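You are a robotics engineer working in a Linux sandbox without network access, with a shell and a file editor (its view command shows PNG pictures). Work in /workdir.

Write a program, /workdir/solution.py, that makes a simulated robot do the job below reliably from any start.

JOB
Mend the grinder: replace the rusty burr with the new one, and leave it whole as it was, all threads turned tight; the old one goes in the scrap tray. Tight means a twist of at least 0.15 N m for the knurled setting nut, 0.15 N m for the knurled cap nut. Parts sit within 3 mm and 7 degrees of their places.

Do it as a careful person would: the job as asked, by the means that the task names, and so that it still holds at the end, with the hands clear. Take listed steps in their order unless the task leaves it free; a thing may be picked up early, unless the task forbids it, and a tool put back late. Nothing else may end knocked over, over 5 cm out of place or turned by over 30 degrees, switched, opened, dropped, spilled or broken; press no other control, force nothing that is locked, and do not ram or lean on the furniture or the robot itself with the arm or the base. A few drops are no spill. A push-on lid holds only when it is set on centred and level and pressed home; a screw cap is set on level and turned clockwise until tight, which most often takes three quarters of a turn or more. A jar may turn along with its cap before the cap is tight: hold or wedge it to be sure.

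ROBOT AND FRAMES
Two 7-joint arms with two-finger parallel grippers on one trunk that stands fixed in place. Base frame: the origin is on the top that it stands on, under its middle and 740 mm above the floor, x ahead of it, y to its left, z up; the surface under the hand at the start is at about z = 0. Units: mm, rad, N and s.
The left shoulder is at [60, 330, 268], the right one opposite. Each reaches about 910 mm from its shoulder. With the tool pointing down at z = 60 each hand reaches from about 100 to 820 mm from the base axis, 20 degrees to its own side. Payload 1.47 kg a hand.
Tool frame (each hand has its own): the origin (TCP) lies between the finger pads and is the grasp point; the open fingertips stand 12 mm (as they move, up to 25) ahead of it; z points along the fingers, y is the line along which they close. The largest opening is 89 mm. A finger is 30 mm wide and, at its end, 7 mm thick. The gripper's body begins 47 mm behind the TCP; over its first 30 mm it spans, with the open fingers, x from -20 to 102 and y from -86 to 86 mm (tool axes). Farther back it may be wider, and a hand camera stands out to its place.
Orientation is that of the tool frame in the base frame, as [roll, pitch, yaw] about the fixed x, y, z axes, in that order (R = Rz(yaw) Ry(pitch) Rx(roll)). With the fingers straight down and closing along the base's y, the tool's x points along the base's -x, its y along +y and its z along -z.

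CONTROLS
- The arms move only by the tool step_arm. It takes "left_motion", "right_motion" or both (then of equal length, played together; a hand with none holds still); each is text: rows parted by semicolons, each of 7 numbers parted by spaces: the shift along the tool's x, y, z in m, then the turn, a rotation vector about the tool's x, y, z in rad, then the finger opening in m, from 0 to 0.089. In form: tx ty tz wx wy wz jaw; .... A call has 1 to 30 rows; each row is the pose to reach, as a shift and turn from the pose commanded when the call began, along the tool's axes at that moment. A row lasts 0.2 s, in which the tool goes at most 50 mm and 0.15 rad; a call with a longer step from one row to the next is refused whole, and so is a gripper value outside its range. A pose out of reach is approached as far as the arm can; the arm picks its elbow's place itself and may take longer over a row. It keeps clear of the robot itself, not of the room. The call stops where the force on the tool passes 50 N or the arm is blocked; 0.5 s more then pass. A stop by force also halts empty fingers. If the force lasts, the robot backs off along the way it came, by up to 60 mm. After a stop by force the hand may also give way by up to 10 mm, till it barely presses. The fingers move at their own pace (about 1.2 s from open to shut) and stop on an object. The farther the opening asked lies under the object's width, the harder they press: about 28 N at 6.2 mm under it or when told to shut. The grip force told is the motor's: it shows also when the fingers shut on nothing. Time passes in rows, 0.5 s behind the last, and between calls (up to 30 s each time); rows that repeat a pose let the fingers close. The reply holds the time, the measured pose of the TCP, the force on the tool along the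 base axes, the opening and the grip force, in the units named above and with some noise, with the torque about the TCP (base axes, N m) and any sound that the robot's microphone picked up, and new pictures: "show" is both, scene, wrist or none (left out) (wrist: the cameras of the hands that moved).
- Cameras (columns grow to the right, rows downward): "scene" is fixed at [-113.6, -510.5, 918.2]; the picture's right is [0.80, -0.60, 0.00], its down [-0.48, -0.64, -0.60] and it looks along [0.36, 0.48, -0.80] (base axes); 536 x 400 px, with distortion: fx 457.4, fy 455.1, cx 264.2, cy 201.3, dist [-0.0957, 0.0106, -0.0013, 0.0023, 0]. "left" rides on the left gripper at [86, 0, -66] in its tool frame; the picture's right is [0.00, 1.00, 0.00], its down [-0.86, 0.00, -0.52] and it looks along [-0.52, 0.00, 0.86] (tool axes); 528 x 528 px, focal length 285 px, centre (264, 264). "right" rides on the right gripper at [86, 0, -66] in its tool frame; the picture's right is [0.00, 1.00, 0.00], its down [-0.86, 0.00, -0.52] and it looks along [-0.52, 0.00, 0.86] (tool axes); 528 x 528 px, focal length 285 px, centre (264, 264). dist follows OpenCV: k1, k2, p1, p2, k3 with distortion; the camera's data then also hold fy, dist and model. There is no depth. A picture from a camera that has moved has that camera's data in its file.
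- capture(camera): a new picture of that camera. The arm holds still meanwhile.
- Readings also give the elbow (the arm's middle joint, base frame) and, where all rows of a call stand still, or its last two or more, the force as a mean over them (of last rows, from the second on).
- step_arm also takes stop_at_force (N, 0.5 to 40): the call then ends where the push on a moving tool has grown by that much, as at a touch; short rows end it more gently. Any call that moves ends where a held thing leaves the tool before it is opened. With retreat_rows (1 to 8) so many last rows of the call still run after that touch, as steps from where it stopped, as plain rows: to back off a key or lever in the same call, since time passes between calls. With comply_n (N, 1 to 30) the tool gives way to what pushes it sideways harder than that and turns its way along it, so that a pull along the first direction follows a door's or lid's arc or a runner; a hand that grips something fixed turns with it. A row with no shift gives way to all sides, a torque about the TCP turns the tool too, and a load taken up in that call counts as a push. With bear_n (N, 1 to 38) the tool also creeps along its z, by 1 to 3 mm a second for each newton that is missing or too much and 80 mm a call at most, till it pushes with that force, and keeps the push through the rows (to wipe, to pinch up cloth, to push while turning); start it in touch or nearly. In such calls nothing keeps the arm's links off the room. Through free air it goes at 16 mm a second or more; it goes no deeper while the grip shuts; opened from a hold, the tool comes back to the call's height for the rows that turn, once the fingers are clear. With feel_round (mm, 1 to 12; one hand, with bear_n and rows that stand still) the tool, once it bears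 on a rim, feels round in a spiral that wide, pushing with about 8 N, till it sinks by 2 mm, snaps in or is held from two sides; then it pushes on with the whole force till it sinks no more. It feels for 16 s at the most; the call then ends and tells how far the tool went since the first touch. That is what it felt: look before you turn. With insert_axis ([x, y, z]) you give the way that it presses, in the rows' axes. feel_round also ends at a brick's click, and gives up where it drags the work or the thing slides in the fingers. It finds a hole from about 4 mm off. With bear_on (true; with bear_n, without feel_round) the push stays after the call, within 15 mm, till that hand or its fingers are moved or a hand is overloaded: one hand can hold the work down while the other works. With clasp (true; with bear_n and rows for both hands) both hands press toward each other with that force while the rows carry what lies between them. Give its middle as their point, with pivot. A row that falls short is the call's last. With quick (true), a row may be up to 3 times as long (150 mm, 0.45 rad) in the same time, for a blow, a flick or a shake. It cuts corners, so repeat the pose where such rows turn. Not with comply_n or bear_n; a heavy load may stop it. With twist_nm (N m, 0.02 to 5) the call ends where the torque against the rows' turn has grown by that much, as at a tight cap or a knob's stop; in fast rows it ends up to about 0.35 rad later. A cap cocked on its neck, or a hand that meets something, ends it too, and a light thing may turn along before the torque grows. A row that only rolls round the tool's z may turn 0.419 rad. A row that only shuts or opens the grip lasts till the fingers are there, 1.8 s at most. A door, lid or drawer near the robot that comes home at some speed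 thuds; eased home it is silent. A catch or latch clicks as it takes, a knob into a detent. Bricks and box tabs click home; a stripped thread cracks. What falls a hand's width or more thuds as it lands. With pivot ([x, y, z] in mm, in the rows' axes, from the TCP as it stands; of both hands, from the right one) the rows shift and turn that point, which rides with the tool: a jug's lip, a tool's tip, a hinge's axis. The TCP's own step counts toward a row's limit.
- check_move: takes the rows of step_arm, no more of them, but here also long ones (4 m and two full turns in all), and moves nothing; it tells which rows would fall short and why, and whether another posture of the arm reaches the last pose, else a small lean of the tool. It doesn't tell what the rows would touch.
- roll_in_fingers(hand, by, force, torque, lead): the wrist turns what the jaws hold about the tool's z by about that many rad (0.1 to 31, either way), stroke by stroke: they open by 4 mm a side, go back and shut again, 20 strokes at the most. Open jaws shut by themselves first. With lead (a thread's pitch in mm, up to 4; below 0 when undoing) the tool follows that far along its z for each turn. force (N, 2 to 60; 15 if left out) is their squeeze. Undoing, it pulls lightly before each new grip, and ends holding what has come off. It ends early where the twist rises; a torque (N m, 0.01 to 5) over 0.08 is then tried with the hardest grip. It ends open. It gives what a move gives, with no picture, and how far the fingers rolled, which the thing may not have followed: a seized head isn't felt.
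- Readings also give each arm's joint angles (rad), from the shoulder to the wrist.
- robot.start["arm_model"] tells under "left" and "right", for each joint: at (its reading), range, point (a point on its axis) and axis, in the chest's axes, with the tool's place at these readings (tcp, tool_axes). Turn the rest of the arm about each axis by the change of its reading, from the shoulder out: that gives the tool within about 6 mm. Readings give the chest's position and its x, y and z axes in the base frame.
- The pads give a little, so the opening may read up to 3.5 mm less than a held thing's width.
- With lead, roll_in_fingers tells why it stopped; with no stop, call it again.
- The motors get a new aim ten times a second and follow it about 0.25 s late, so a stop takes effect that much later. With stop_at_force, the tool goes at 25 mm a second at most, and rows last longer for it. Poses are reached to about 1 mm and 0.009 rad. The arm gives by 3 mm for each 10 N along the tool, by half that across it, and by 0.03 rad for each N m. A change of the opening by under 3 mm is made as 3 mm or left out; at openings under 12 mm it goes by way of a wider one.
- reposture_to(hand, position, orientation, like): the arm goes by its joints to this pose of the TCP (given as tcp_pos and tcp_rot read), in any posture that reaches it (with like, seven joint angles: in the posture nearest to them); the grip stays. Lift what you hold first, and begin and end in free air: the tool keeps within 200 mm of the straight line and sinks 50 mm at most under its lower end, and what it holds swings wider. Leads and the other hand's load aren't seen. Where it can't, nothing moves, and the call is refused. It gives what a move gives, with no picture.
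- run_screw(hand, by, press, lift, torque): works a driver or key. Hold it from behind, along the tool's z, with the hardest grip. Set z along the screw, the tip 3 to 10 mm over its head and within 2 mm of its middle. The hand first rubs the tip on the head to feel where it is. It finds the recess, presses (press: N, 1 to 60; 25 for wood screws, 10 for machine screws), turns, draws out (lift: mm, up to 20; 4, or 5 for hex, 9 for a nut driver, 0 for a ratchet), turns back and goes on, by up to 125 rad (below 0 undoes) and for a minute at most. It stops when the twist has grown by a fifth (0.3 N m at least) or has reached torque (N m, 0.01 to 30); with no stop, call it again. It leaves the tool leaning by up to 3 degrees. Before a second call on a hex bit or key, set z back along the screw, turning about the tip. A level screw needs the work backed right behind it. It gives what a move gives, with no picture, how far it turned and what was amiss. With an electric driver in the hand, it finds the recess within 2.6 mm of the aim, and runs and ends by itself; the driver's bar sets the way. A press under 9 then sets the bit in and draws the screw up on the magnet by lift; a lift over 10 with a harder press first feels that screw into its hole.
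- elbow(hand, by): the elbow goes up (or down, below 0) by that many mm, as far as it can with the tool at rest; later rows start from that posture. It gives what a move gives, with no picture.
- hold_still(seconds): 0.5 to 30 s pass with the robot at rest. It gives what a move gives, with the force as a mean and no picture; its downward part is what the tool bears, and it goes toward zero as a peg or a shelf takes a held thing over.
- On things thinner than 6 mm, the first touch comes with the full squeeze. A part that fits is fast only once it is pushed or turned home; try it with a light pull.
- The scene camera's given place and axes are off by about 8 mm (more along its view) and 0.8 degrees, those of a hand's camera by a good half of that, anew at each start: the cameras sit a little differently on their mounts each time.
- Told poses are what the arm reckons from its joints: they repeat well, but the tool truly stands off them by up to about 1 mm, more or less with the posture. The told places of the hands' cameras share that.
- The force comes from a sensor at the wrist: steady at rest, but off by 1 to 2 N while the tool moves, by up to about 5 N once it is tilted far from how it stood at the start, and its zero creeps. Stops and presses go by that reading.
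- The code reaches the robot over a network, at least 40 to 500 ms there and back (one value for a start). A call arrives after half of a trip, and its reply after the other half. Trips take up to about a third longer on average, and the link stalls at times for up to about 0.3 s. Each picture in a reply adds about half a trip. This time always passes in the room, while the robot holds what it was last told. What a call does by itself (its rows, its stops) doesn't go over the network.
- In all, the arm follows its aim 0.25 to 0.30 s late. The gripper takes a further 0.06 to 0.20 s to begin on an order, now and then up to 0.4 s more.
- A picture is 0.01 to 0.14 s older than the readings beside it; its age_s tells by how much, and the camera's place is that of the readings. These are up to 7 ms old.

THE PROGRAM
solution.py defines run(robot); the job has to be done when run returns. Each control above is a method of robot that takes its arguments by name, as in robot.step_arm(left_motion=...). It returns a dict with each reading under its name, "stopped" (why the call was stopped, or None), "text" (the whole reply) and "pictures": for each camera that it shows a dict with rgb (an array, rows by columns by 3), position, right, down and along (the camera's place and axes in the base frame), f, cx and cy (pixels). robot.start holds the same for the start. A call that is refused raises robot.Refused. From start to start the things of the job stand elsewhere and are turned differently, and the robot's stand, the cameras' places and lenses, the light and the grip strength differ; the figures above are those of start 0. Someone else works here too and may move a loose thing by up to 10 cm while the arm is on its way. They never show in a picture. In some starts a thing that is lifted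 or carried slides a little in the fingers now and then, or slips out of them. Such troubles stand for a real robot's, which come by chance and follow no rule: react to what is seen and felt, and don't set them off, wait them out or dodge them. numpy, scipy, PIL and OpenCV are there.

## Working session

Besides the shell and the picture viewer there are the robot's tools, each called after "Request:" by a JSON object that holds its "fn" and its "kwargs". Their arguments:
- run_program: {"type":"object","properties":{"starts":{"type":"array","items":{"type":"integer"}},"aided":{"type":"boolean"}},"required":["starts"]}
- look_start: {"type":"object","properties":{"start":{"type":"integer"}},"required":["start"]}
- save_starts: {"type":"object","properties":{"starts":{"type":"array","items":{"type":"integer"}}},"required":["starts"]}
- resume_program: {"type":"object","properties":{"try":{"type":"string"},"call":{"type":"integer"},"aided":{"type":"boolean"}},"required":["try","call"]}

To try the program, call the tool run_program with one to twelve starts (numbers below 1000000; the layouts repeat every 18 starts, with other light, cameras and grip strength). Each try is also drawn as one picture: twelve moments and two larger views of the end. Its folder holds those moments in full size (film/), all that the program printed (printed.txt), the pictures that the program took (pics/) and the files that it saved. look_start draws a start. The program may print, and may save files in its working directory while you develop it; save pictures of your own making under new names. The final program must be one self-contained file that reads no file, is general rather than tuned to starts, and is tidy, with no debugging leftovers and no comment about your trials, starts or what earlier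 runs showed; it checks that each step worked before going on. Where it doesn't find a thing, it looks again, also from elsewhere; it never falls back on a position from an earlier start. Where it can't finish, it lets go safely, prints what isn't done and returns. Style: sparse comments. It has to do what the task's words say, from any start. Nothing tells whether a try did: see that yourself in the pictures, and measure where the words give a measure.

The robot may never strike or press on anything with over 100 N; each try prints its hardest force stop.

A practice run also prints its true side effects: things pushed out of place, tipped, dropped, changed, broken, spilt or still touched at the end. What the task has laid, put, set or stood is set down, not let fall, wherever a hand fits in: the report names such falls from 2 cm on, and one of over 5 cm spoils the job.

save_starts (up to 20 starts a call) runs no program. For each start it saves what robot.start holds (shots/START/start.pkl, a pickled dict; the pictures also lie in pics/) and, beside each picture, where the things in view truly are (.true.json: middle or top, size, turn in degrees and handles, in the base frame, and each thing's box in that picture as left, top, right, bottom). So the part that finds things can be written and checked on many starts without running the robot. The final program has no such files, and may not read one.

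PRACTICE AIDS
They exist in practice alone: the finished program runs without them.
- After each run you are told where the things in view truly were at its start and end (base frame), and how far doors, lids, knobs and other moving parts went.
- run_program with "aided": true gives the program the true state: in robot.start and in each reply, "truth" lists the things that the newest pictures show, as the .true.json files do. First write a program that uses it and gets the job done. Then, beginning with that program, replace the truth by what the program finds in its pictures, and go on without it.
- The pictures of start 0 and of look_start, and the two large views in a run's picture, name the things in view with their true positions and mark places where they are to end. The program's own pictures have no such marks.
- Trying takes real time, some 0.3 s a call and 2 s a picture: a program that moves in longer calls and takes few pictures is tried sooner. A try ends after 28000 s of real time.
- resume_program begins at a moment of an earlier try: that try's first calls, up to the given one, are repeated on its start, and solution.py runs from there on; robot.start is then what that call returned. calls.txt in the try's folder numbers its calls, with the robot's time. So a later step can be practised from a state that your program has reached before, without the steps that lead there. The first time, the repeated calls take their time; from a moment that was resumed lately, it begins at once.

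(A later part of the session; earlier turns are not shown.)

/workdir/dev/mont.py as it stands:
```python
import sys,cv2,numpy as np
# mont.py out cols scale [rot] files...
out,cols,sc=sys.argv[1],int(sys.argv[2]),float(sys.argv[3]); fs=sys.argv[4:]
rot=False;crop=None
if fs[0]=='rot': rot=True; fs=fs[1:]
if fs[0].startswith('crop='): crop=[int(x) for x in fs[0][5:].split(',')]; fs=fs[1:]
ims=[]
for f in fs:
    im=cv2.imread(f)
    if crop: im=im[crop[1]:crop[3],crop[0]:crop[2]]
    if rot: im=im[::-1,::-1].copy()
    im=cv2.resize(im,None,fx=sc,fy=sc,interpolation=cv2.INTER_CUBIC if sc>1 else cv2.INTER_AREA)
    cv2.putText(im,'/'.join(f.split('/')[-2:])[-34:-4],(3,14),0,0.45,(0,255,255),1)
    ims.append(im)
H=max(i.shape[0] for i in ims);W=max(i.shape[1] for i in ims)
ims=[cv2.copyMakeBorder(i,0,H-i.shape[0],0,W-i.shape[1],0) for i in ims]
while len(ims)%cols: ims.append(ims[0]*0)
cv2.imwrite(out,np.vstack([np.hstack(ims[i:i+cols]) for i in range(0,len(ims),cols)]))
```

View /workdir/v/a.png

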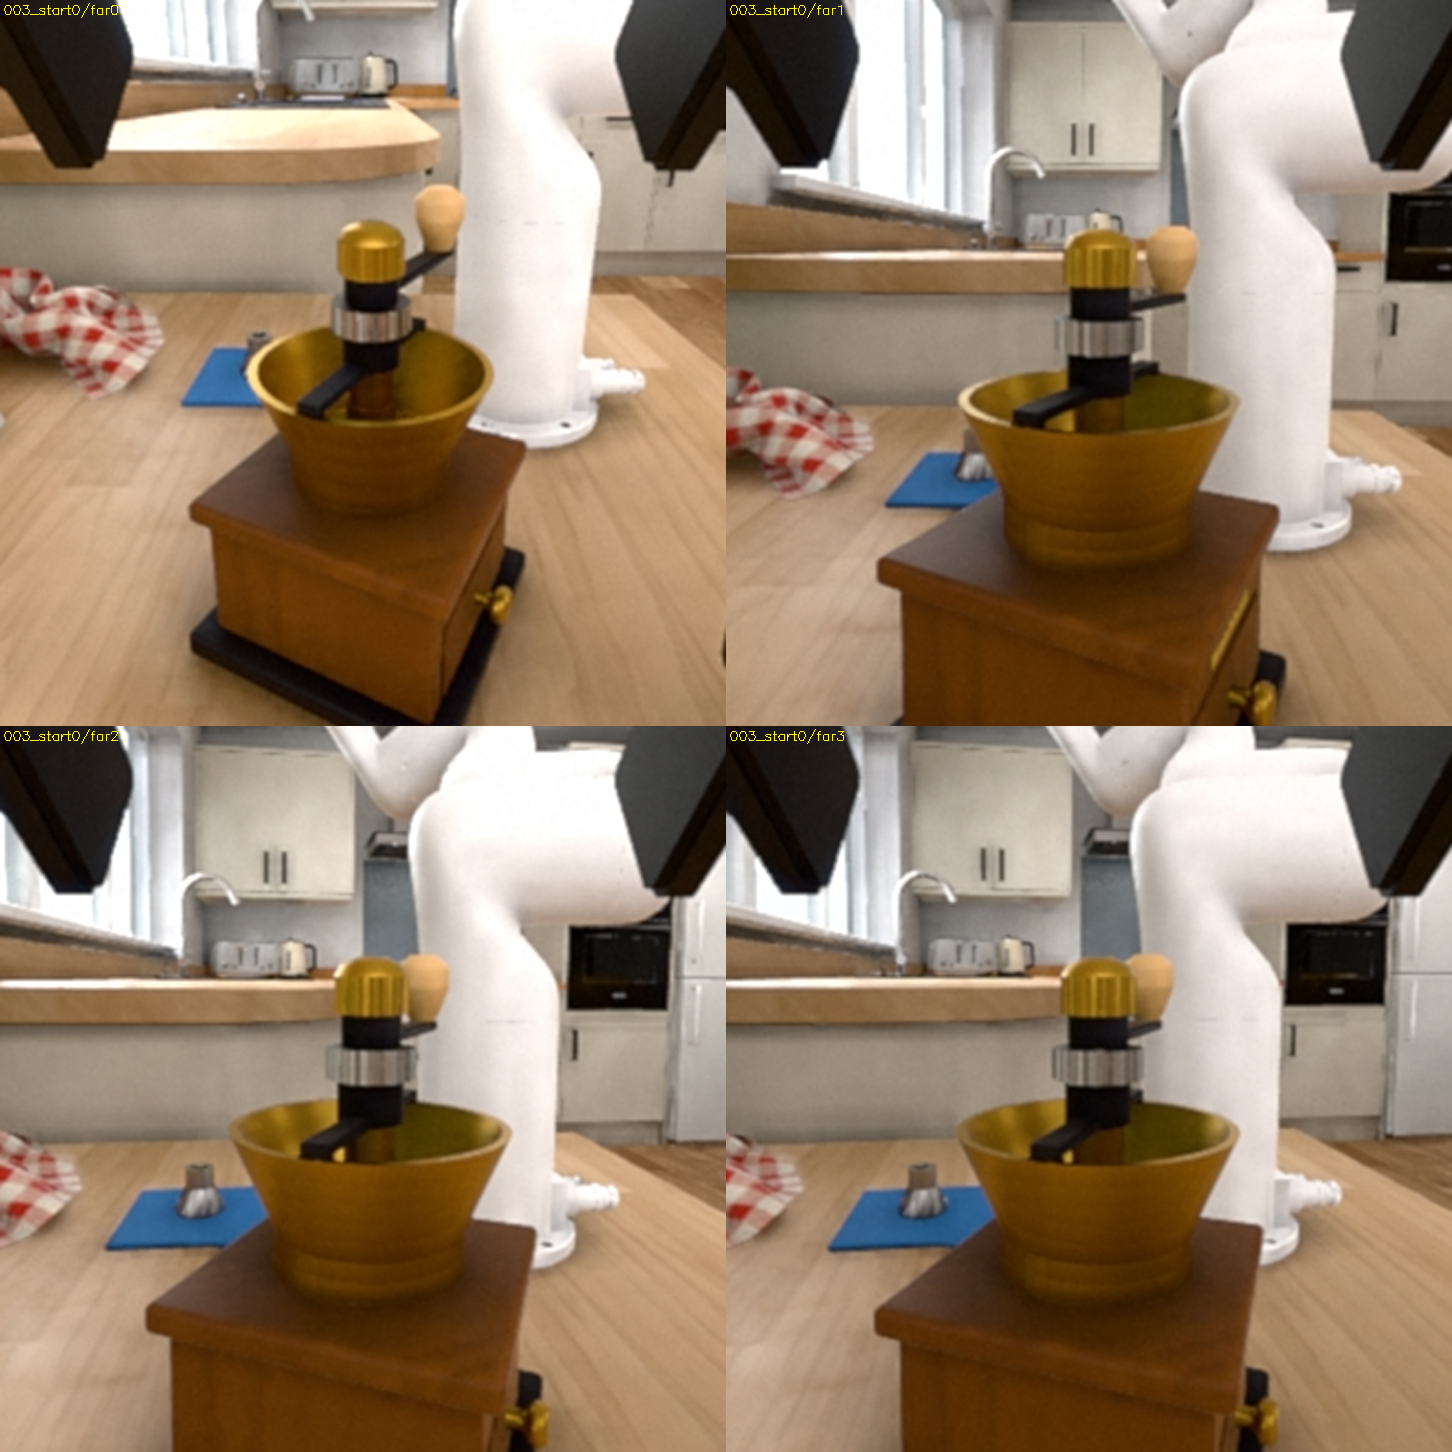

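View /workdir/v/b.png

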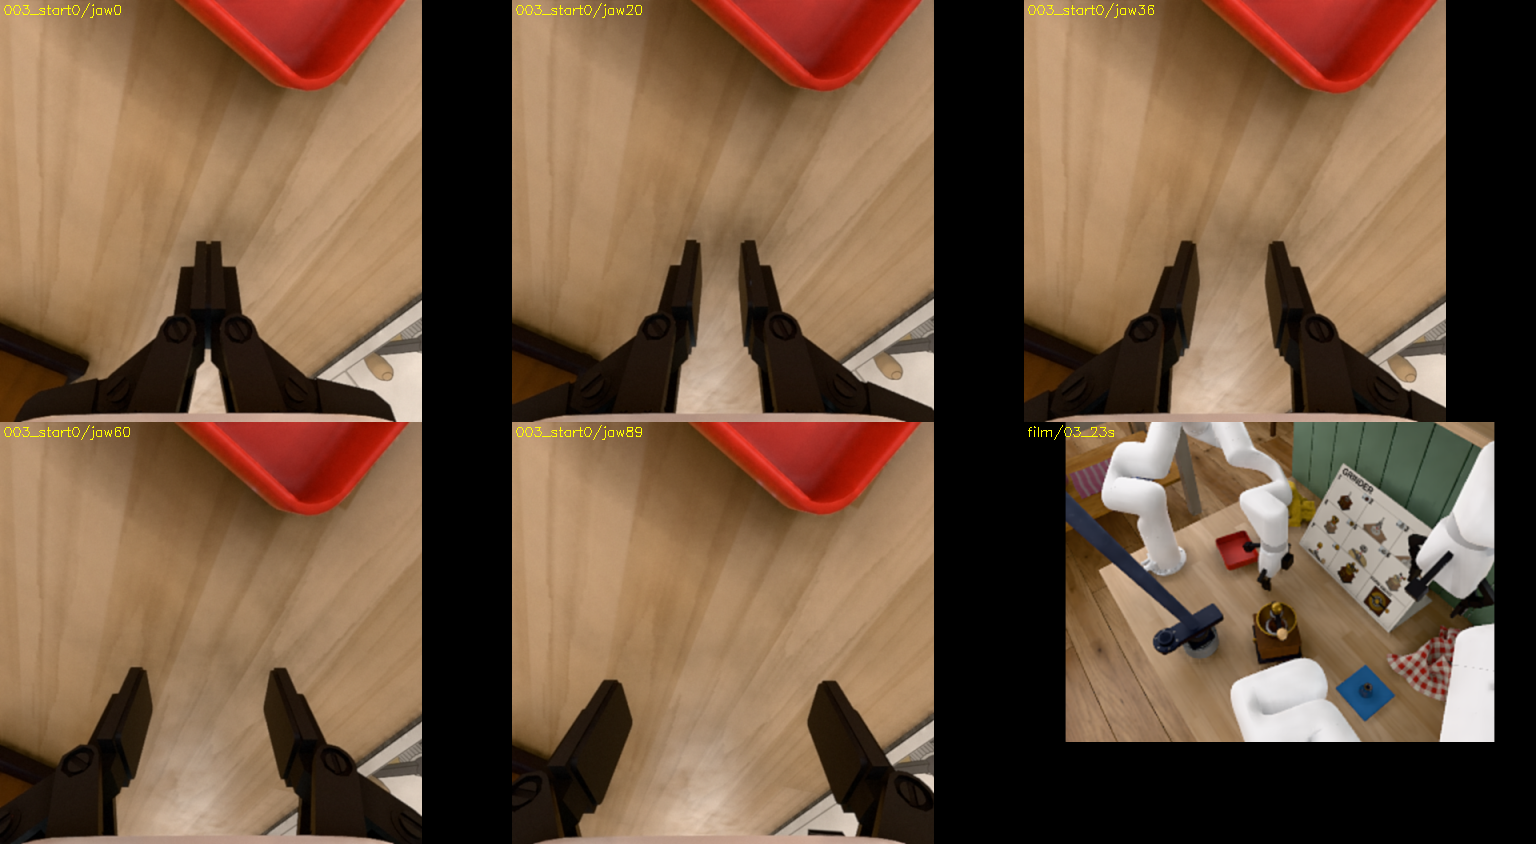

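```bash
cd /workdir; cat > dev/lib1.py <<'EOF'
import numpy as np, cv2, pickle, math
from scipy.spatial.transform import Rotation as Rot
np.set_printoptions(suppress=True,precision=2,linewidth=200)
def rpy(v): return Rot.from_euler('xyz', v).as_matrix()
def Rz(a): return Rot.from_rotvec([0,0,a]).as_matrix()
def Ry(a): return Rot.from_rotvec([0,a,0]).as_matrix()
DOWN=np.diag([-1.,1,-1])
def down(yaw=0,pitch=0): return Rz(yaw)@Ry(pitch)@DOWN
def yawof(R): return math.atan2(-R[0,1],R[1,1])
CAM=np.array([86.,0,-66])
def tip(o): return 12.5+math.sqrt(55**2-(35.465-(88.8-o)/2)**2)-42.04
class B:
    def __init__(s,robot):
        s.r=robot; s.last=robot.start; s.jaw={h:min(89,robot.start[h+'_opening']) for h in('left','right')}; s.n=0
        for h in s.jaw:
            if robot.start[h+'_grip_force']>5: s.jaw[h]=0
        s.c={h:(s.pos(h),s.rot(h)) for h in s.jaw}
    def upd(s,d,h=None,tag=''):
        s.last={**s.last,**d}; s.n+=1; r=d
        if h:
            extra={k:v for k,v in d.items() if k not in s.r.start and 'joints allow' not in k} if s.n else ''
            print('#%d'%s.n,tag,h[0],r[h+'_tcp_pos'],'yaw %.2f'%yawof(s.rot(h)),'F',r[h+'_ft_force'],'T',r[h+'_torque'],'o',r[h+'_opening'],r[h+'_grip_force'],'q7',r[h+'_joint angles'][6],(r['stopped'] or '')[:150],extra or '','t',r['clock'])
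        return d
    def pos(s,h): return np.array(s.last[h+'_tcp_pos'],float)
    def rot(s,h): return rpy(s.last[h+'_tcp_rot'])
    def sync(s,h): s.c[h]=(s.pos(h),s.rot(h))
    def move(s,h,p=None,R=None,jaw=None,step=40,astep=0.13,hold=0,dz=0,**kw):
        p0,R0=s.c[h]
        p=(p0 if p is None else np.array(p,float))+[0,0,dz]; R=R0 if R is None else R
        if jaw is not None: s.jaw[h]=jaw
        d=R0.T@(p-p0); w=Rot.from_matrix(R0.T@R).as_rotvec()
        n=max(1,int(np.ceil(max(np.linalg.norm(d)/step,np.linalg.norm(w)/astep))))
        if n+hold>30:
            s.move(h,(p0+p)/2,R0@Rot.from_rotvec(w/2).as_matrix(),step=step,astep=astep)
            return s.move(h,p,R,step=step,astep=astep,hold=hold,**kw)
        rows=[list(d*min(1,k/n)/1000)+list(w*min(1,k/n))+[s.jaw[h]/1000] for k in range(1,n+1+hold)]
        t=';'.join(' '.join('%.5f'%x for x in r) for r in rows)
        r=s.upd(s.r.step_arm(**{h+'_motion':t},**kw),h,'mv%s'%np.round(p,1))
        m,M=s.pos(h),s.rot(h)
        if 'bear_n' in kw or 'comply_n' in kw or 'twist_nm' in kw: s.sync(h)
        elif r['stopped'] and np.linalg.norm(d)>0:
            u=(p-p0)/np.linalg.norm(p-p0); s.c[h]=(p0+u*np.dot(m-p0,u),R)
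        elif np.linalg.norm(m-p)>4: s.sync(h)
        elif np.linalg.norm(r[h+'_ft_force'])<1.5:
            s.c[h]=(p+0.25*(m-p),R@Rot.from_rotvec(0.25*Rot.from_matrix(R.T@M).as_rotvec()).as_matrix())
        else: s.c[h]=(p,R)
        return r
    def roll(s,h,**kw):
        r=s.upd(s.r.roll_in_fingers(hand=h,**kw),h,'roll%s'%kw); s.sync(h)
        s.jaw[h]=0 if r[h+'_grip_force']>3 else r[h+'_opening']
        return r
    def still(s,h,t=0.5): return s.upd(s.r.hold_still(seconds=t),h,'still')
    def shot(s,h,name,show=()):
        r=s.r.capture(camera=h); p=r['pictures'][h]; s.n+=1
        pickle.dump({'pic':p,'truth':r.get('truth'),'last':{k:v for k,v in s.last.items() if k not in('pictures',)}},open(name+'.pkl','wb'))
        cv2.imwrite(name+'.png',p['rgb'][...,::-1])
        s.T={t['name']:t for t in (r.get('truth') or [])}
        for k in show:
            for n,t in s.T.items():
                if k in n and 'drawer' not in n: print('    TRUE',name,n,t['centre'],t['yaw'],t['tilt'],t['foot_top_z'])
        return p
EOF
cat dev/lib1.py > solution.py; cat >> solution.py <<'EOF'
def run(robot):
    b=B(robot)
    b.move('right',[330,-400,400])
    h='left'; G=np.array([170,-125,0.])
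    b.move(h,G+[0,0,260],down(1.57),jaw=45)
    b.shot(h,'a0',['cap'])
    b.move(h,G+[0,0,197],step=20,hold=2)
    b.shot(h,'a1')
    b.move(h,jaw=0); b.still(h)
    b.shot(h,'a2')
    for i in range(6):
        r=b.roll(h,by=-6.28,lead=-1.5,force=30)
        if i==0: print(r['text'])
        b.shot(h,'r%d'%i,['cap','hand gr','crank'])
        if r[h+'_grip_force']>3: print(r['text']);break
    b.move(h,dz=30,step=10)
    b.shot(h,'a3',['cap'])
EOF
```

```text
(no output)
```

Request:
{"fn": "run_program", "kwargs": {"starts": [0], "aided": true}}

```text
start 0: the program ran to its end; ended at 239 s after 22 calls; force stops 0; side effects: none; picture: runs/004_start0/film.png
truly, at the start (base frame, mm): hand grinder middle [170.0, -125.0, 91.0], turned -117.0 degrees; new burr middle [265.0, -378.0, 23.0], turned -90.0 degrees; spacer sleeve middle [170.0, -125.0, 122.0], turned -117.0 degrees; brass hopper middle [170.0, -125.0, 114.0], turned -117.0 degrees; grinder crank middle [153.0, -159.0, 175.0], turned -117.0 degrees; knurled setting nut middle [170.0, -125.0, 152.0], turned -117.0 degrees; knurled cap nut middle [170.0, -125.0, 180.0], turned -117.0 degrees; rusty burr middle [170.0, -125.0, 97.0], turned -117.0 degrees; mill scrap top [263.0, 219.0, 4.0], turned -103.0 degrees; leaflet middle [542.0, -87.0, 133.0], turned -92.0 degrees; spares mat middle [265.0, -378.0, 3.0], turned -90.0 degrees; checked napkin middle [498.0, -454.0, 22.0], its own corners [[586.0, -397.0, 1.0], [525.0, -505.0, 1.0], [519.0, -530.0, 1.0], [391.0, -335.0, 1.0]], 26% lying open
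truly, at the end (base frame, mm): hand grinder middle [170.0, -125.0, 91.0], turned -117.0 degrees; new burr middle [265.0, -378.0, 23.0], turned -90.0 degrees; spacer sleeve middle [170.0, -125.0, 122.0], turned -117.0 degrees; brass hopper middle [170.0, -125.0, 114.0], turned -117.0 degrees; grinder crank middle [154.0, -160.0, 173.0], turned -114.0 degrees; knurled setting nut middle [170.0, -125.0, 153.0], turned -117.0 degrees; knurled cap nut middle [170.0, -125.0, 187.0], turned -114.0 degrees; rusty burr middle [170.0, -125.0, 97.0], turned -117.0 degrees; mill scrap top [263.0, 219.0, 4.0], turned -103.0 degrees; hand grinder drawer middle [155.0, -118.0, 28.0], slid to 0.0 (shut 0.0, open 60.0); spares mat middle [265.0, -378.0, 3.0], turned -90.0 degrees; leaflet middle [542.0, -87.0, 133.0], turned -92.0 degrees; checked napkin middle [498.0, -454.0, 22.0], its own corners [[586.0, -397.0, 1.0], [525.0, -505.0, 1.0], [519.0, -530.0, 1.0], [391.0, -335.0, 1.0]], 26% lying open; scrap tray middle [263.0, 219.0, 15.0], turned -103.0 degrees
truly, parts that move: hand grinder drawer slides from 0 (shut) to 60 (open) mm: 0 at the start, 0 to 0 on the way, 0 at the end
2, -0.15, 0.1], 'right_mean force': [-0.14, 0.03, -0.07], 'fingers rolled': -6.283, 'strokes': 4} t 84.6
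    TRUE r1 knurled cap nut [170.0, -125.0, 182.0] -117.0 0 [172.0, 192.0]
    TRUE r1 hand grinder [170.0, -125.0, 91.0] -117.0 0 [0.0, 181.0]
    TRUE r1 grinder crank [154.0, -160.0, 174.0] -114.0 5 [152.0, 195.0]
#13 roll{'by': -6.28, 'lead': -1.5, 'force': 30} l [170.2, -125.3, 200.3] yaw 1.56 F [0.2, -0.1, 0.1] T [0.01, 0.04, 0.01] o 39.2 0.0 q7 -0.225  {'left_mean force': [0.17, -0.18, 0.11], 'right_mean force': [-0.23, 0.06, -0.16], 'fingers rolled': -6.283, 'strokes': 4} t 122.8
    TRUE r2 knurled cap nut [170.0, -125.0, 184.0] -117.0 0 [174.0, 194.0]
    TRUE r2 hand grinder [170.0, -125.0, 91.0] -117.0 0 [0.0, 181.0]
    TRUE r2 grinder crank [154.0, -160.0, 173.0] -115.0 7 [149.0, 196.0]
#15 roll{'by': -6.28, 'lead': -1.5, 'force': 30} l [170.0, -125.4, 201.2] yaw 1.56 F [0.1, 0.2, 0.1] T [-0.05, 0.02, 0.01] o 39.2 0.1 q7 -0.225  {'left_mean force': [0.06, 0.24, -0.08], 'right_mean force': [-0.4, 0.03, -0.01], 'fingers rolled': -6.283, 'strokes': 4} t 160.3
    TRUE r3 knurled cap nut [170.0, -125.0, 185.0] -116.0 0 [175.0, 195.0]
    TRUE r3 hand grinder [170.0, -125.0, 91.0] -117.0 0 [0.0, 181.0]
    TRUE r3 grinder crank [154.0, -160.0, 173.0] -115.0 7 [149.0, 196.0]
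#17 roll{'by': -6.28, 'lead': -1.5, 'force': 30} l [169.9, -124.8, 202.4] yaw 1.56 F [0.0, 0.2, 0.1] T [-0.04, 0.01, 0.0] o 39.2 0.0 q7 -0.223  {'left_mean force': [-0.06, 0.18, 0.14], 'right_mean force': [-0.39, 0.12, 0.06], 'fingers rolled': -6.283, 'strokes': 4} t 199.1
    TRUE r4 knurled cap nut [170.0, -125.0, 186.0] -115.0 0 [176.0, 196.0]
    TRUE r4 hand grinder [170.0, -125.0, 91.0] -117.0 0 [0.0, 181.0]
    TRUE r4 grinder crank [154.0, -160.0, 173.0] -115.0 8 [149.0, 196.0]
#19 roll{'by': -6.28, 'lead': -1.5, 'force': 30} l [169.8, -125.5, 203.4] yaw 1.55 F [0.3, 0.0, -0.1] T [-0.02, 0.06, 0.0] o 38.8 0.0 q7 -0.223  {'left_mean force': [0.23, 0.13, -0.06], 'right_mean force': [-0.51, 0.13, 0.08], 'fingers rolled': -6.283, 'strokes': 4} t 236.8
    TRUE r5 knurled cap nut [170.0, -125.0, 187.0] -114.0 0 [177.0, 197.0]
    TRUE r5 hand grinder [170.0, -125.0, 91.0] -117.0 0 [0.0, 181.0]
    TRUE r5 grinder crank [154.0, -160.0, 173.0] -114.0 8 [149.0, 196.0]
#21 mv[ 169.8 -125.5  233.4] l [170.2, -125.9, 233.0] yaw 1.55 F [0.1, 0.1, 0.1] T [-0.03, 0.01, -0.01] o 38.8 0.0 q7 -0.244   t 238.7
    TRUE a3 knurled cap nut [170.0, -125.0, 187.0] -114.0 0 [177.0, 197.0]
```

```bash
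cd /workdir; R=runs/004_start0; ls -la --time-style=full-iso $R | head -8; ls -la --time-style=full-iso solution.py; grep -v "^right\|^chest" $R/printed.txt | head -32 | cut -c1-260; python3 dev/mont.py v/a.png 4 1.4 crop=120,150,408,480 $R/a0.png $R/a2.png $R/r5.png $R/a3.png
```

```text
total 13452
drwxr-xr-x 4 agent agent    4096 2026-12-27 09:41:47.074815555 +0000 .
drwxr-xr-x 5 agent agent    4096 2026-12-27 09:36:58.282828524 +0000 ..
-rw-r--r-- 1 agent agent  844671 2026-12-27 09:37:03.478828291 +0000 a0.pkl
-rw-r--r-- 1 agent agent  411943 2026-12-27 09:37:03.510828289 +0000 a0.png
-rw-r--r-- 1 agent agent  844845 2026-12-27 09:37:06.007916339 +0000 a1.pkl
-rw-r--r-- 1 agent agent  387887 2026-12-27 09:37:06.026828176 +0000 a1.png
-rw-r--r-- 1 agent agent  844786 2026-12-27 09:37:10.336804532 +0000 a2.pkl
-rw-r--r-- 1 agent agent 4066 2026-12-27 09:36:37.280189431 +0000 solution.py
#1 mv[ 330. -400.  400.] r [329.6, -400.3, 399.5] yaw -0.00 F [-0.1, 0.3, 0.0] T [-0.04, -0.01, -0.01] o 88.8 0.0 q7 -2.498   t 1.3
#2 mv[ 170. -125.  260.] l [169.6, -125.0, 260.9] yaw 1.58 F [0.0, 0.0, 0.2] T [0.01, 0.01, 0.0] o 44.8 0.0 q7 -0.244   t 4.6
    TRUE a0 knurled cap nut [170.0, -125.0, 180.0] -117.0 0 [170.0, 190.0]
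#4 mv[ 170. -125.  197.] l [170.2, -125.1, 197.4] yaw 1.57 F [0.0, 0.2, 0.3] T [-0.03, 0.0, 0.0] o 44.8 0.0 q7 -0.223  {'left_mean force': [0.14, -0.1, 0.07], 'right_mean force': [-0.12, 0.23, -0.06]} t 6.9
#6 mv[ 170.  -125.   197.1] l [170.3, -125.1, 196.9] yaw 1.57 F [0.4, 0.3, 0.3] T [-0.04, 0.06, 0.0] o 26.0 27.6 q7 -0.223  {'left_mean force': [0.13, 0.32, 0.39], 'right_mean force': [-0.12, 0.27, -0.06]} t 8.8
#7 still l [170.3, -125.1, 196.9] yaw 1.57 F [0.1, 0.4, 0.5] T [-0.06, 0.02, 0.01] o 26.0 27.5 q7 -0.223  {'left_mean force': [0.17, 0.28, 0.42], 'right_mean force': [-0.12, 0.28, -0.03]} t 10.0
#9 roll{'by': -6.28, 'lead': -1.5, 'force': 30} l [170.0, -125.2, 198.3] yaw 1.57 F [0.1, 0.5, -0.1] T [-0.08, 0.02, 0.01] o 39.2 0.0 q7 -0.223  {'left_mean force': [-0.01, 0.27, 0.03], 'right_mean force': [-0.11, 0.27, -0.08], 'fingers rolled': -6.283, 'strok
clock: 47.0
left_tcp_pos: [170.0, -125.2, 198.3]
left_tcp_rot: [-3.138, -0.003, -1.572]
left_ft_force: [0.1, 0.5, -0.1]
left_mean force: [-0.01, 0.27, 0.03]
left_torque: [-0.08, 0.02, 0.01]
left_opening: 39.2
left_grip_force: 0.0
left_joint angles: [0.745, 0.028, 0.593, 2.103, -0.021, 1.011, -0.223]
left_elbow: [78.1, 273.0, 560.0]
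fingers rolled: -6.283
strokes: 4
    TRUE r0 knurled cap nut [170.0, -125.0, 181.0] -117.0 0 [171.0, 191.0]
    TRUE r0 hand grinder [170.0, -125.0, 91.0] -117.0 0 [0.0, 181.0]
    TRUE r0 grinder crank [153.0, -159.0, 174.0] -115.0 3 [155.0, 194.0]
#11 roll{'by': -6.28, 'lead': -1.5, 'force': 30} l [170.2, -125.7, 198.9] yaw 1.57 F [0.1, -0.3, 0.1] T [0.04, 0.02, 0.0] o 39.2 0.1 q7 -0.218  {'left_mean force': [0.12, -0.15, 0.1], 'right_mean force': [-0.14, 0.03, -0.07], 'fingers rolled': -6.283, 'strokes
    TRUE r1 knurled cap nut [170.0, -125.0, 182.0] -117.0 0 [172.0, 192.0]
    TRUE r1 hand grinder [170.0, -125.0, 91.0] -117.0 0 [0.0, 181.0]
    TRUE r1 grinder crank [154.0, -160.0, 174.0] -114.0 5 [152.0, 195.0]
#13 roll{'by': -6.28, 'lead': -1.5, 'force': 30} l [170.2, -125.3, 200.3] yaw 1.56 F [0.2, -0.1, 0.1] T [0.01, 0.04, 0.01] o 39.2 0.0 q7 -0.225  {'left_mean force': [0.17, -0.18, 0.11], 'right_mean force': [-0.23, 0.06, -0.16], 'fingers rolled': -6.283, 'strok
    TRUE r2 knurled cap nut [170.0, -125.0, 184.0] -117.0 0 [174.0, 194.0]
    TRUE r2 hand grinder [170.0, -125.0, 91.0] -117.0 0 [0.0, 181.0]
    TRUE r2 grinder crank [154.0, -160.0, 173.0] -115.0 7 [149.0, 196.0]
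#15 roll{'by': -6.28, 'lead': -1.5, 'force': 30} l [170.0, -125.4, 201.2] yaw 1.56 F [0.1, 0.2, 0.1] T [-0.05, 0.02, 0.01] o 39.2 0.1 q7 -0.225  {'left_mean force': [0.06, 0.24, -0.08], 'right_mean force': [-0.4, 0.03, -0.01], 'fingers rolled': -6.283, 'stroke
    TRUE r3 knurled cap nut [170.0, -125.0, 185.0] -116.0 0 [175.0, 195.0]
```

View /workdir/v/a.png

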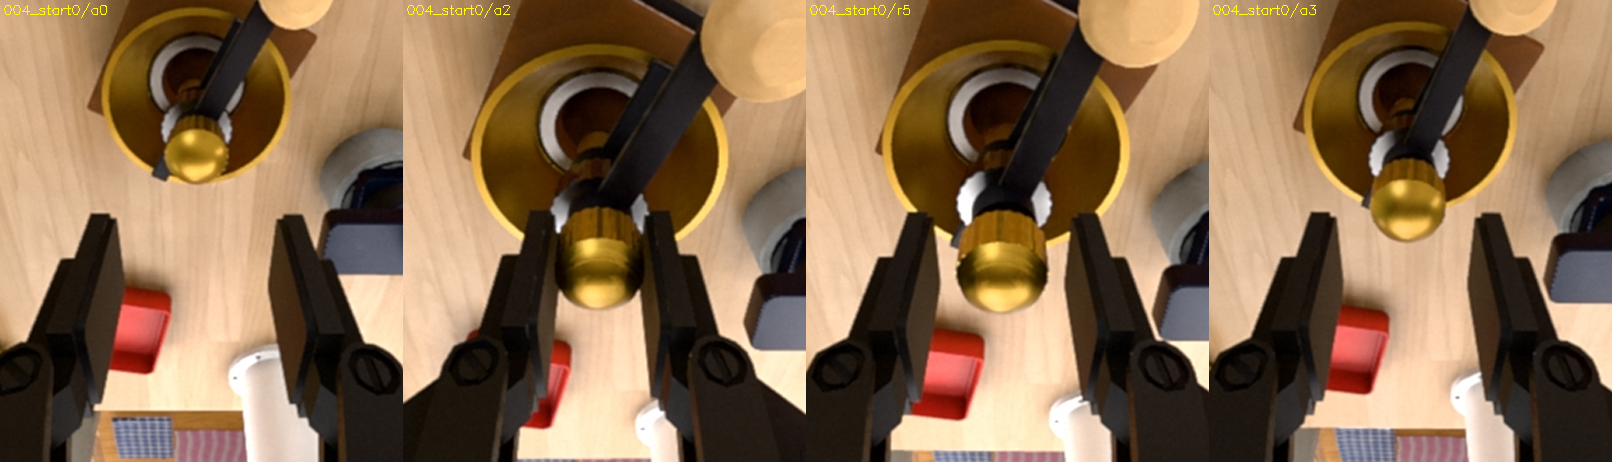

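```bash
cd /workdir; python3 - <<'EOF'
s=open('dev/lib1.py').read()
s=s.replace("""            extra={k:v for k,v in d.items() if k not in s.r.start and 'joints allow' not in k} if s.n else ''
""","""            extra={k:v for k,v in d.items() if k not in KNOWN and 'joints allow' not in k and 'mean force' not in k}
""").replace("'F',r[h+'_ft_force']","'F',r.get(h+'_mean force',r[h+'_ft_force'])")
s=s.replace("class B:","""KNOWN=['stopped','text','clock','chest position','chest axes','truth','pictures']+[h+k for h in('left_','right_') for k in ['tcp_pos','tcp_rot','ft_force','torque','opening','grip_force','joint angles','elbow']]
class B:""")
s+='''
    def rows(s,h,rows,tag='rows',**kw):
        # rows: (dz up, yaw, jaw)
        p0,R0=s.c[h]
        t=';'.join('0 0 %.5f 0 0 %.4f %.4f'%(-z/1000,-a,j/1000) for z,a,j in rows)
        r=s.upd(s.r.step_arm(**{h+'_motion':t},**kw),h,tag)
        z,a,j=rows[-1]; s.jaw[h]=j
        s.c[h]=(p0-R0[:,2]*z,R0@Rz(-a))
        if r['stopped'] or 'bear_n' in kw: s.sync(h)
        return r
    def q7(s,h): return s.last[h+'_joint angles'][6]*(1 if h=='left' else -1)
    def spin(s,h,a,dz=0,jaw=None,pre=(),hold=0,rate=0.41,**kw):
        n=max(1,int(np.ceil(abs(a)/rate))); j=s.jaw[h] if jaw is None else jaw
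        rows=list(pre); z0=rows[-1][0] if rows else 0
        rows+=[(z0+dz*min(1,k/n),a*min(1,k/n),j) for k in range(1,n+1+hold)]
        return s.rows(h,rows,'spin %.2f'%a,**kw)
    def undo(s,h,w,n=14,name=None):
        s.spin(h,-2.8-s.q7(h))
        for i in range(n):
            a=5.6
            r=s.spin(h,a,dz=1.25*a/6.283+1.0,jaw=0,pre=[(0,0,0)],hold=3)
            if name: s.shot(h,'%s%d'%(name,i),[name])
            if r[h+'_mean force'][2]>-1.0:
                r=s.rows(h,[(1.5,0,0)]*4,'pull')
                if r[h+'_mean force'][2]>-1.0: return True
                s.rows(h,[(-1.5,0,0)])
            s.spin(h,-a,jaw=w+8,pre=[(-1,0,0),(-1,0,w+8)])
'''
open('dev/lib1.py','w').write(s)
EOF
cat dev/lib1.py > solution.py; cat >> solution.py <<'EOF'
def run(robot):
    b=B(robot)
    b.move('right',[330,-400,400])
    h='left'; G=np.array([170,-125,0.])
    b.move(h,G+[0,0,260],down(1.57),jaw=45)
    b.move(h,G+[0,0,197],step=20,hold=2)
    b.undo(h,26,name='cap')
    b.move(h,dz=25,step=5,stop_at_force=4)
    b.shot(h,'a3',['cap'])
    b.spin(h,-2.8)
    b.move(h,[300,-20,240],down(1.57))
    b.move(h,[300,-20,40])
    b.move(h,[300,-20,20],step=2,stop_at_force=2)
    b.shot(h,'a4',['cap'])
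    b.move(h,jaw=40); b.move(h,dz=40); b.shot(h,'a5',['cap'])
    b.move(h,[300,-20,260]); b.move(h,G+[0,0,230]); b.shot(h,'a6',['crank'])
    b.move(h,G+[0,0,230],down(np.radians(63))); b.shot(h,'a7',['crank'])
EOF
```

```text
(no output)
```

Request:
{"fn": "run_program", "kwargs": {"starts": [0], "aided": true}}

```text
start 0: the program ran to its end; ended at 108 s after 48 calls; force stops 0; side effects: none; picture: runs/005_start0/film.png
truly, at the start (base frame, mm): hand grinder middle [170.0, -125.0, 91.0], turned -117.0 degrees; new burr middle [265.0, -378.0, 23.0], turned -90.0 degrees; spacer sleeve middle [170.0, -125.0, 122.0], turned -117.0 degrees; brass hopper middle [170.0, -125.0, 114.0], turned -117.0 degrees; grinder crank middle [153.0, -159.0, 175.0], turned -117.0 degrees; knurled setting nut middle [170.0, -125.0, 152.0], turned -117.0 degrees; knurled cap nut middle [170.0, -125.0, 180.0], turned -117.0 degrees; rusty burr middle [170.0, -125.0, 97.0], turned -117.0 degrees; mill scrap top [263.0, 219.0, 4.0], turned -103.0 degrees; leaflet middle [542.0, -87.0, 133.0], turned -92.0 degrees; spares mat middle [265.0, -378.0, 3.0], turned -90.0 degrees; checked napkin middle [498.0, -454.0, 22.0], its own corners [[586.0, -397.0, 1.0], [525.0, -505.0, 1.0], [519.0, -530.0, 1.0], [391.0, -335.0, 1.0]], 26% lying open
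truly, at the end (base frame, mm): hand grinder middle [170.0, -125.0, 91.0], turned -117.0 degrees; new burr middle [265.0, -378.0, 23.0], turned -90.0 degrees; brass hopper middle [170.0, -125.0, 114.0], turned -117.0 degrees; grinder crank middle [153.0, -160.0, 173.0], turned -116.0 degrees; knurled setting nut middle [170.0, -125.0, 153.0], turned -117.0 degrees; knurled cap nut middle [301.0, -20.0, 10.0], turned 156.0 degrees; rusty burr middle [170.0, -125.0, 97.0], turned -117.0 degrees; mill scrap top [263.0, 219.0, 4.0], turned -103.0 degrees; hand grinder drawer middle [155.0, -118.0, 28.0], slid to 0.0 (shut 0.0, open 60.0); spares mat middle [265.0, -378.0, 3.0], turned -90.0 degrees; leaflet middle [542.0, -87.0, 133.0], turned -92.0 degrees; checked napkin middle [498.0, -454.0, 22.0], its own corners [[586.0, -397.0, 1.0], [525.0, -505.0, 1.0], [519.0, -530.0, 1.0], [391.0, -335.0, 1.0]], 26% lying open; scrap tray middle [263.0, 219.0, 15.0], turned -103.0 degrees
truly, parts that move: hand grinder drawer slides from 0 (shut) to 60 (open) mm: 0 at the start, 0 to 0 on the way, 0 at the end
5.5
#29 rows l [170.3, -125.0, 203.4] yaw -1.69 F [0.4, -0.7, -3.4] T [0.0, 0.04, 0.02] o 25.2 28.3 q7 2.8   t 76.5
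#30 spin -5.60 l [170.1, -125.1, 203.2] yaw -1.01 F [0.1, -0.2, 0.0] T [0.02, 0.03, 0.01] o 34.4 0.0 q7 -2.8   t 81.7
#31 spin 5.60 l [170.2, -125.4, 205.7] yaw -1.69 F [0.2, 0.07, -0.73] T [-0.02, 0.02, 0.0] o 25.6 27.6 q7 2.8   t 86.7
    TRUE cap6 knurled cap nut [170.0, -126.0, 188.0] -31.0 0 [178.0, 198.0]
#33 pull l [170.3, -125.3, 207.4] yaw -1.69 F [0.03, 0.11, -0.82] T [-0.02, 0.01, -0.01] o 25.6 27.8 q7 2.798   t 88.6
#34 mv[ 170.2 -125.   232.3] l [169.9, -124.8, 231.9] yaw -1.69 F [0.2, 0.0, -0.7] T [-0.01, 0.03, 0.0] o 25.6 28.2 q7 2.782   t 90.4
    TRUE a3 knurled cap nut [170.0, -125.0, 214.0] -31.0 0 [204.0, 224.0]
#36 spin -2.80 l [170.1, -124.8, 232.3] yaw 1.80 F [-0.2, 0.0, -0.6] T [0.0, -0.04, 0.0] o 25.6 27.5 q7 -0.017   t 93.0
#37 mv[300. -20. 240.] l [300.2, -20.0, 240.5] yaw 1.57 F [0.4, -0.1, -0.3] T [0.0, 0.05, 0.01] o 25.6 27.7 q7 -0.654   t 94.8
#38 mv[300. -20.  40.] l [299.6, -20.2, 39.4] yaw 1.57 F [0.0, 0.0, -1.0] T [0.01, 0.01, 0.01] o 25.6 27.9 q7 -0.476   t 96.7
#39 mv[300. -20.  20.] l [300.6, -20.6, 27.6] yaw 1.57 F [0.2, 0.2, 0.3] T [-0.02, 0.07, 0.0] o 25.6 28.0 q7 -0.456 stopped in row 9 (left hand): the force on the tool changed by as much as was asked; the commanded pose now lies on the row's line, as far along as th {'stopped in row 9 (left hand)': "the force on the tool changed by as much as was asked; the commanded pose now lies on the row's line, as far along as the tool got"} t 99.2
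    TRUE a4 knurled cap nut [301.0, -20.0, 10.0] 156.0 0 [0.0, 20.0]
#41 mv[300.  -20.   27.6] l [300.6, -20.6, 27.6] yaw 1.57 F [0.19, 0.06, 0.15] T [-0.02, 0.06, 0.0] o 40.0 0.0 q7 -0.456   t 100.9
#42 mv[300.1 -20.2  67.6] l [299.7, -20.0, 68.1] yaw 1.57 F [0.3, 0.0, 0.3] T [-0.01, 0.05, 0.01] o 40.0 0.1 q7 -0.522   t 102.1
    TRUE a5 knurled cap nut [301.0, -20.0, 10.0] 156.0 0 [0.0, 20.0]
#44 mv[300. -20. 260.] l [299.7, -19.5, 259.1] yaw 1.57 F [0.2, 0.0, -0.3] T [0.0, 0.04, 0.0] o 40.0 0.0 q7 -0.667   t 104.3
#45 mv[ 170. -125.  230.] l [170.3, -125.2, 230.0] yaw 1.57 F [0.0, 0.2, 0.2] T [-0.04, 0.0, 0.02] o 40.0 0.1 q7 -0.237   t 106.1
    TRUE a6 grinder crank [153.0, -160.0, 173.0] -116.0 7 [149.0, 196.0]
#47 mv[ 170. -125.  230.] l [170.3, -124.8, 230.0] yaw 1.10 F [0.2, 0.2, 0.1] T [-0.04, 0.04, 0.01] o 40.0 0.1 q7 -0.712   t 108.0
    TRUE a7 grinder crank [153.0, -160.0, 173.0] -116.0 7 [149.0, 196.0]
```

```bash
cd /workdir; R=runs/005_start0; head -34 $R/printed.txt | cut -c1-170; python3 dev/mont.py v/a.png 4 1.4 crop=120,100,408,430 $R/a3.png $R/a5.png $R/a6.png $R/a7.png
```

```text
#1 mv[ 330. -400.  400.] r [329.4, -400.4, 399.8] yaw -0.00 F [0.1, 0.2, 0.2] T [-0.02, 0.02, 0.0] o 88.8 0.1 q7 -2.498   t 1.1
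#2 mv[ 170. -125.  260.] l [170.0, -124.9, 259.9] yaw 1.57 F [-0.2, 0.3, -0.1] T [-0.03, -0.03, 0.0] o 44.8 0.2 q7 -0.25   t 4.5
#3 mv[ 170. -125.  197.] l [170.6, -124.9, 196.9] yaw 1.57 F [0.16, -0.18, 0.01] T [0.01, 0.03, 0.01] o 44.8 0.1 q7 -0.227   t 6.5
#4 spin -2.57 l [170.6, -124.9, 197.0] yaw -1.00 F [-0.2, 0.5, 0.3] T [-0.08, -0.03, -0.01] o 44.8 0.0 q7 -2.796   t 8.8
#5 spin 5.60 l [170.2, -125.3, 197.9] yaw -1.69 F [0.13, -0.52, -0.9] T [-0.07, -0.01, 0.03] o 26.0 27.8 q7 2.801   t 14.6
    TRUE cap0 knurled cap nut [170.0, -125.0, 181.0] -156.0 0 [171.0, 191.0]
#7 pull l [170.2, -125.3, 197.9] yaw -1.69 F [0.77, -2.69, -7.41] T [-0.07, -0.04, 0.03] o 26.0 27.9 q7 2.801   t 16.5
#8 rows l [170.2, -125.3, 197.9] yaw -1.69 F [0.5, -1.0, -4.0] T [-0.03, 0.05, 0.01] o 26.0 27.8 q7 2.801   t 17.5
#9 spin -5.60 l [170.2, -124.6, 199.1] yaw -1.00 F [-0.1, 0.4, -0.1] T [-0.06, -0.02, 0.0] o 34.0 0.1 q7 -2.8   t 21.7
#10 spin 5.60 l [170.4, -125.1, 199.9] yaw -1.68 F [0.06, -0.16, -0.44] T [-0.03, 0.01, 0.02] o 25.6 27.2 q7 2.806   t 26.7
    TRUE cap1 knurled cap nut [170.0, -125.0, 182.0] 165.0 0 [172.0, 192.0]
#12 pull l [170.4, -125.0, 199.9] yaw -1.68 F [0.55, -2.15, -5.43] T [-0.07, -0.01, 0.02] o 25.6 28.2 q7 2.806   t 28.6
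#13 rows l [170.4, -125.1, 199.9] yaw -1.68 F [-0.2, 1.1, -1.9] T [-0.05, 0.01, 0.02] o 25.6 28.2 q7 2.806   t 29.5
#14 spin -5.60 l [170.4, -124.6, 199.0] yaw -1.01 F [0.0, 0.1, 0.1] T [-0.02, 0.0, 0.0] o 34.0 0.0 q7 -2.8   t 34.7
#15 spin 5.60 l [170.3, -124.9, 200.1] yaw -1.69 F [-0.27, -0.77, -0.53] T [-0.03, 0.01, 0.02] o 25.2 27.8 q7 2.798   t 40.3
    TRUE cap2 knurled cap nut [170.0, -125.0, 183.0] 126.0 0 [173.0, 193.0]
#17 pull l [170.3, -124.9, 200.1] yaw -1.69 F [0.47, -1.7, -6.15] T [-0.05, 0.01, -0.01] o 25.2 27.9 q7 2.796   t 42.2
#18 rows l [170.3, -124.9, 200.1] yaw -1.69 F [0.2, -0.1, -4.4] T [-0.03, 0.04, -0.02] o 25.2 28.0 q7 2.796   t 43.2
#19 spin -5.60 l [170.1, -124.6, 200.9] yaw -1.00 F [0.1, 0.1, 0.0] T [-0.02, 0.02, 0.0] o 34.4 0.0 q7 -2.796   t 48.4
#20 spin 5.60 l [170.1, -125.0, 201.7] yaw -1.69 F [-0.17, -0.72, -2.08] T [-0.04, -0.02, 0.02] o 26.0 28.3 q7 2.801   t 53.4
    TRUE cap3 knurled cap nut [170.0, -125.0, 184.0] 87.0 0 [174.0, 194.0]
#22 spin -5.60 l [170.2, -124.7, 201.2] yaw -1.01 F [-0.1, 0.1, -0.1] T [-0.02, -0.01, 0.0] o 34.0 0.1 q7 -2.803   t 58.1
#23 spin 5.60 l [170.4, -125.1, 202.7] yaw -1.68 F [0.19, -0.14, -3.0] T [-0.04, 0.03, 0.03] o 26.0 28.2 q7 2.808   t 63.1
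    TRUE cap4 knurled cap nut [170.0, -125.0, 186.0] 48.0 0 [176.0, 196.0]
#25 spin -5.60 l [170.0, -124.7, 202.1] yaw -1.00 F [0.3, -0.2, 0.1] T [0.03, 0.05, 0.01] o 34.0 0.0 q7 -2.801   t 67.8
#26 spin 5.60 l [170.4, -125.0, 203.4] yaw -1.69 F [0.1, -0.44, -0.41] T [-0.1, 0.04, 0.03] o 25.2 28.0 q7 2.8   t 73.6
    TRUE cap5 knurled cap nut [170.0, -125.0, 187.0] 8.0 0 [177.0, 197.0]
#28 pull l [170.4, -124.9, 203.4] yaw -1.69 F [0.82, -2.65, -6.68] T [-0.13, 0.01, 0.02] o 25.2 27.5 q7 2.8   t 75.5
#29 rows l [170.3, -125.0, 203.4] yaw -1.69 F [0.4, -0.7, -3.4] T [0.0, 0.04, 0.02] o 25.2 28.3 q7 2.8   t 76.5
#30 spin -5.60 l [170.1, -125.1, 203.2] yaw -1.01 F [0.1, -0.2, 0.0] T [0.02, 0.03, 0.01] o 34.4 0.0 q7 -2.8   t 81.7
#31 spin 5.60 l [170.2, -125.4, 205.7] yaw -1.69 F [0.2, 0.07, -0.73] T [-0.02, 0.02, 0.0] o 25.6 27.6 q7 2.8   t 86.7
    TRUE cap6 knurled cap nut [170.0, -126.0, 188.0] -31.0 0 [178.0, 198.0]
#33 pull l [170.3, -125.3, 207.4] yaw -1.69 F [0.03, 0.11, -0.82] T [-0.02, 0.01, -0.01] o 25.6 27.8 q7 2.798   t 88.6
#34 mv[ 170.2 -125.   232.3] l [169.9, -124.8, 231.9] yaw -1.69 F [0.2, 0.0, -0.7] T [-0.01, 0.03, 0.0] o 25.6 28.2 q7 2.782   t 90.4
```

View /workdir/v/a.png

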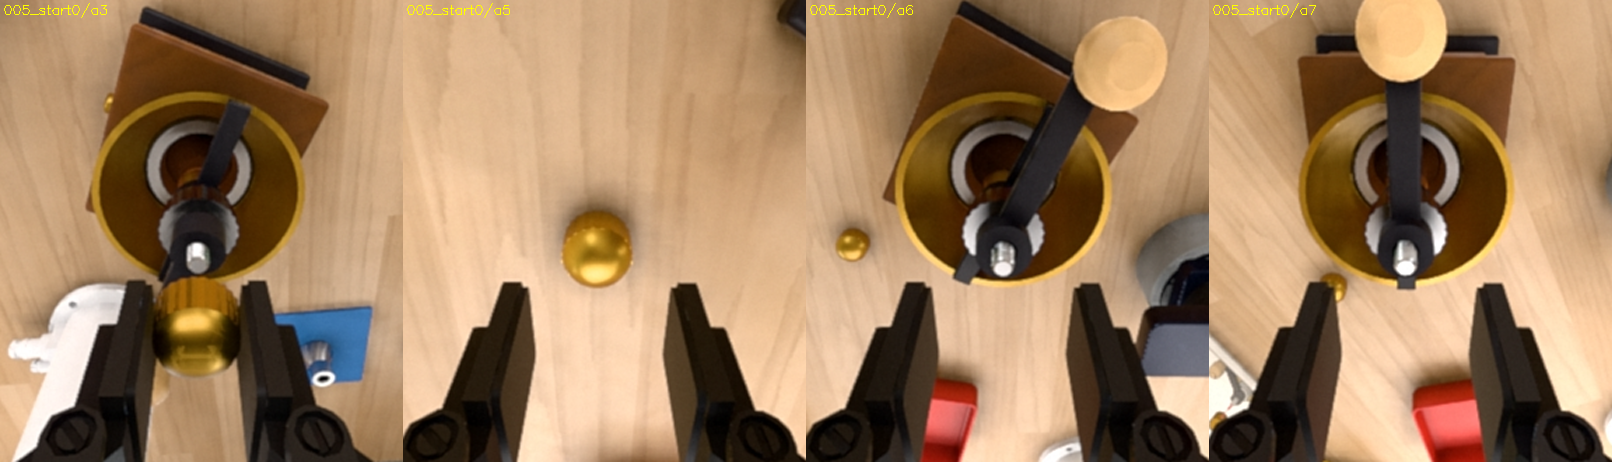

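```bash
cd /workdir; ls -la --time-style=full-iso runs/005_start0 | awk '{print $7,$9}' | sort | sed -n '2,4p;24,40p'; python3 - <<'EOF'
s=open('dev/lib1.py').read()
s=s.replace("and 'mean force' not in k}","and 'mean force' not in k and 'stopped' not in k}").replace("(r['stopped'] or '')[:150]","(r['stopped'] or '').replace('the force on the tool changed by as much as was asked','touch').replace(\"; the commanded pose now lies on the row's line, as far along as the tool got\",'')[:200]")
s+='''
    def lift(s,h,z):
        s.move(h,jaw=0,hold=2); p=s.c[h][0]
        s.move(h,[p[0],p[1],z],step=5,stop_at_force=6); s.still(h)
    def park(s,h,xy,R,z,w,name):
        s.move(h,[*xy,s.c[h][0][2]],R)
        s.move(h,[*xy,z+8]); s.move(h,[*xy,z-8],step=2,stop_at_force=2)
        s.move(h,jaw=w+12); s.move(h,dz=45); s.shot(h,'p_'+name,[name]); s.move(h,[*xy,250])
'''
open('dev/lib1.py','w').write(s)
EOF
cat dev/lib1.py > solution.py; cat >> solution.py <<'EOF'
def run(robot):
    b=B(robot)
    h='left'; G=np.array([170,-125,0.]); Y=down(np.radians(63))
    b.move(h,G+[0,0,185],Y,step=15,hold=1)
    b.lift(h,225); b.shot(h,'h_crank',['crank'])
    b.move(h,dz=25)
    b.park(h,[370,-20],down(1.57),27,24,'crank')
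    b.move(h,G+[0,0,230],Y,jaw=46); b.shot(h,'s_nut')
    b.move(h,G+[0,0,173.5],step=15,hold=1)
    b.undo(h,32,name='setting')
    b.move(h,G+[0,0,220],step=5,stop_at_force=6); b.shot(h,'h_nut',['setting'])
    b.spin(h,-2.8)
    b.park(h,[300,50],down(1.57),26,32,'setting')
    b.move(h,G+[0,0,230],Y,jaw=40); b.shot(h,'s_hopper')
    b.move(h,G+[0,0,156],step=15,hold=1)
    b.lift(h,200); b.shot(h,'h_hopper0',['hopper'])
    b.move(h,G+[0,0,275],step=5,stop_at_force=6); b.shot(h,'h_hopper',['hopper'])
    b.park(h,[160,60],down(1.57),76,24,'hopper')
    b.move(h,G+[0,0,230],Y,jaw=35); b.shot(h,'s_sleeve')
    b.move(h,G+[0,0,142],step=5,stop_at_force=4)
    b.lift(h,220); b.shot(h,'h_sleeve',['sleeve'])
    b.park(h,[370,100],down(1.57),28,19,'sleeve')
    b.move(h,G+[0,0,230],Y,jaw=35); b.shot(h,'s_burr')
    b.move(h,G+[0,0,150],step=15)
    b.move(h,G+[0,0,124],step=2,stop_at_force=4);b.shot(h,'s_burr2')
    b.move(h,dz=1)
    b.lift(h,245); b.shot(h,'h_burr',['rusty'])
EOF
```

```text
00:00:00.000000000 calls.txt
00:00:00.000000000 film.png
09:43:11.630811757 ..
09:46:03.315824693 a5.pkl
09:46:03.326804047 a5.png
09:46:09.090325452 a6.pkl
09:46:09.094803788 a6.png
09:46:12.226763718 pics
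09:46:12.244329728 a7.pkl
09:46:12.254803646 a7.png
09:46:12.254803646 printed.txt
09:46:32.658802729 film
09:46:32.666802729 .
```

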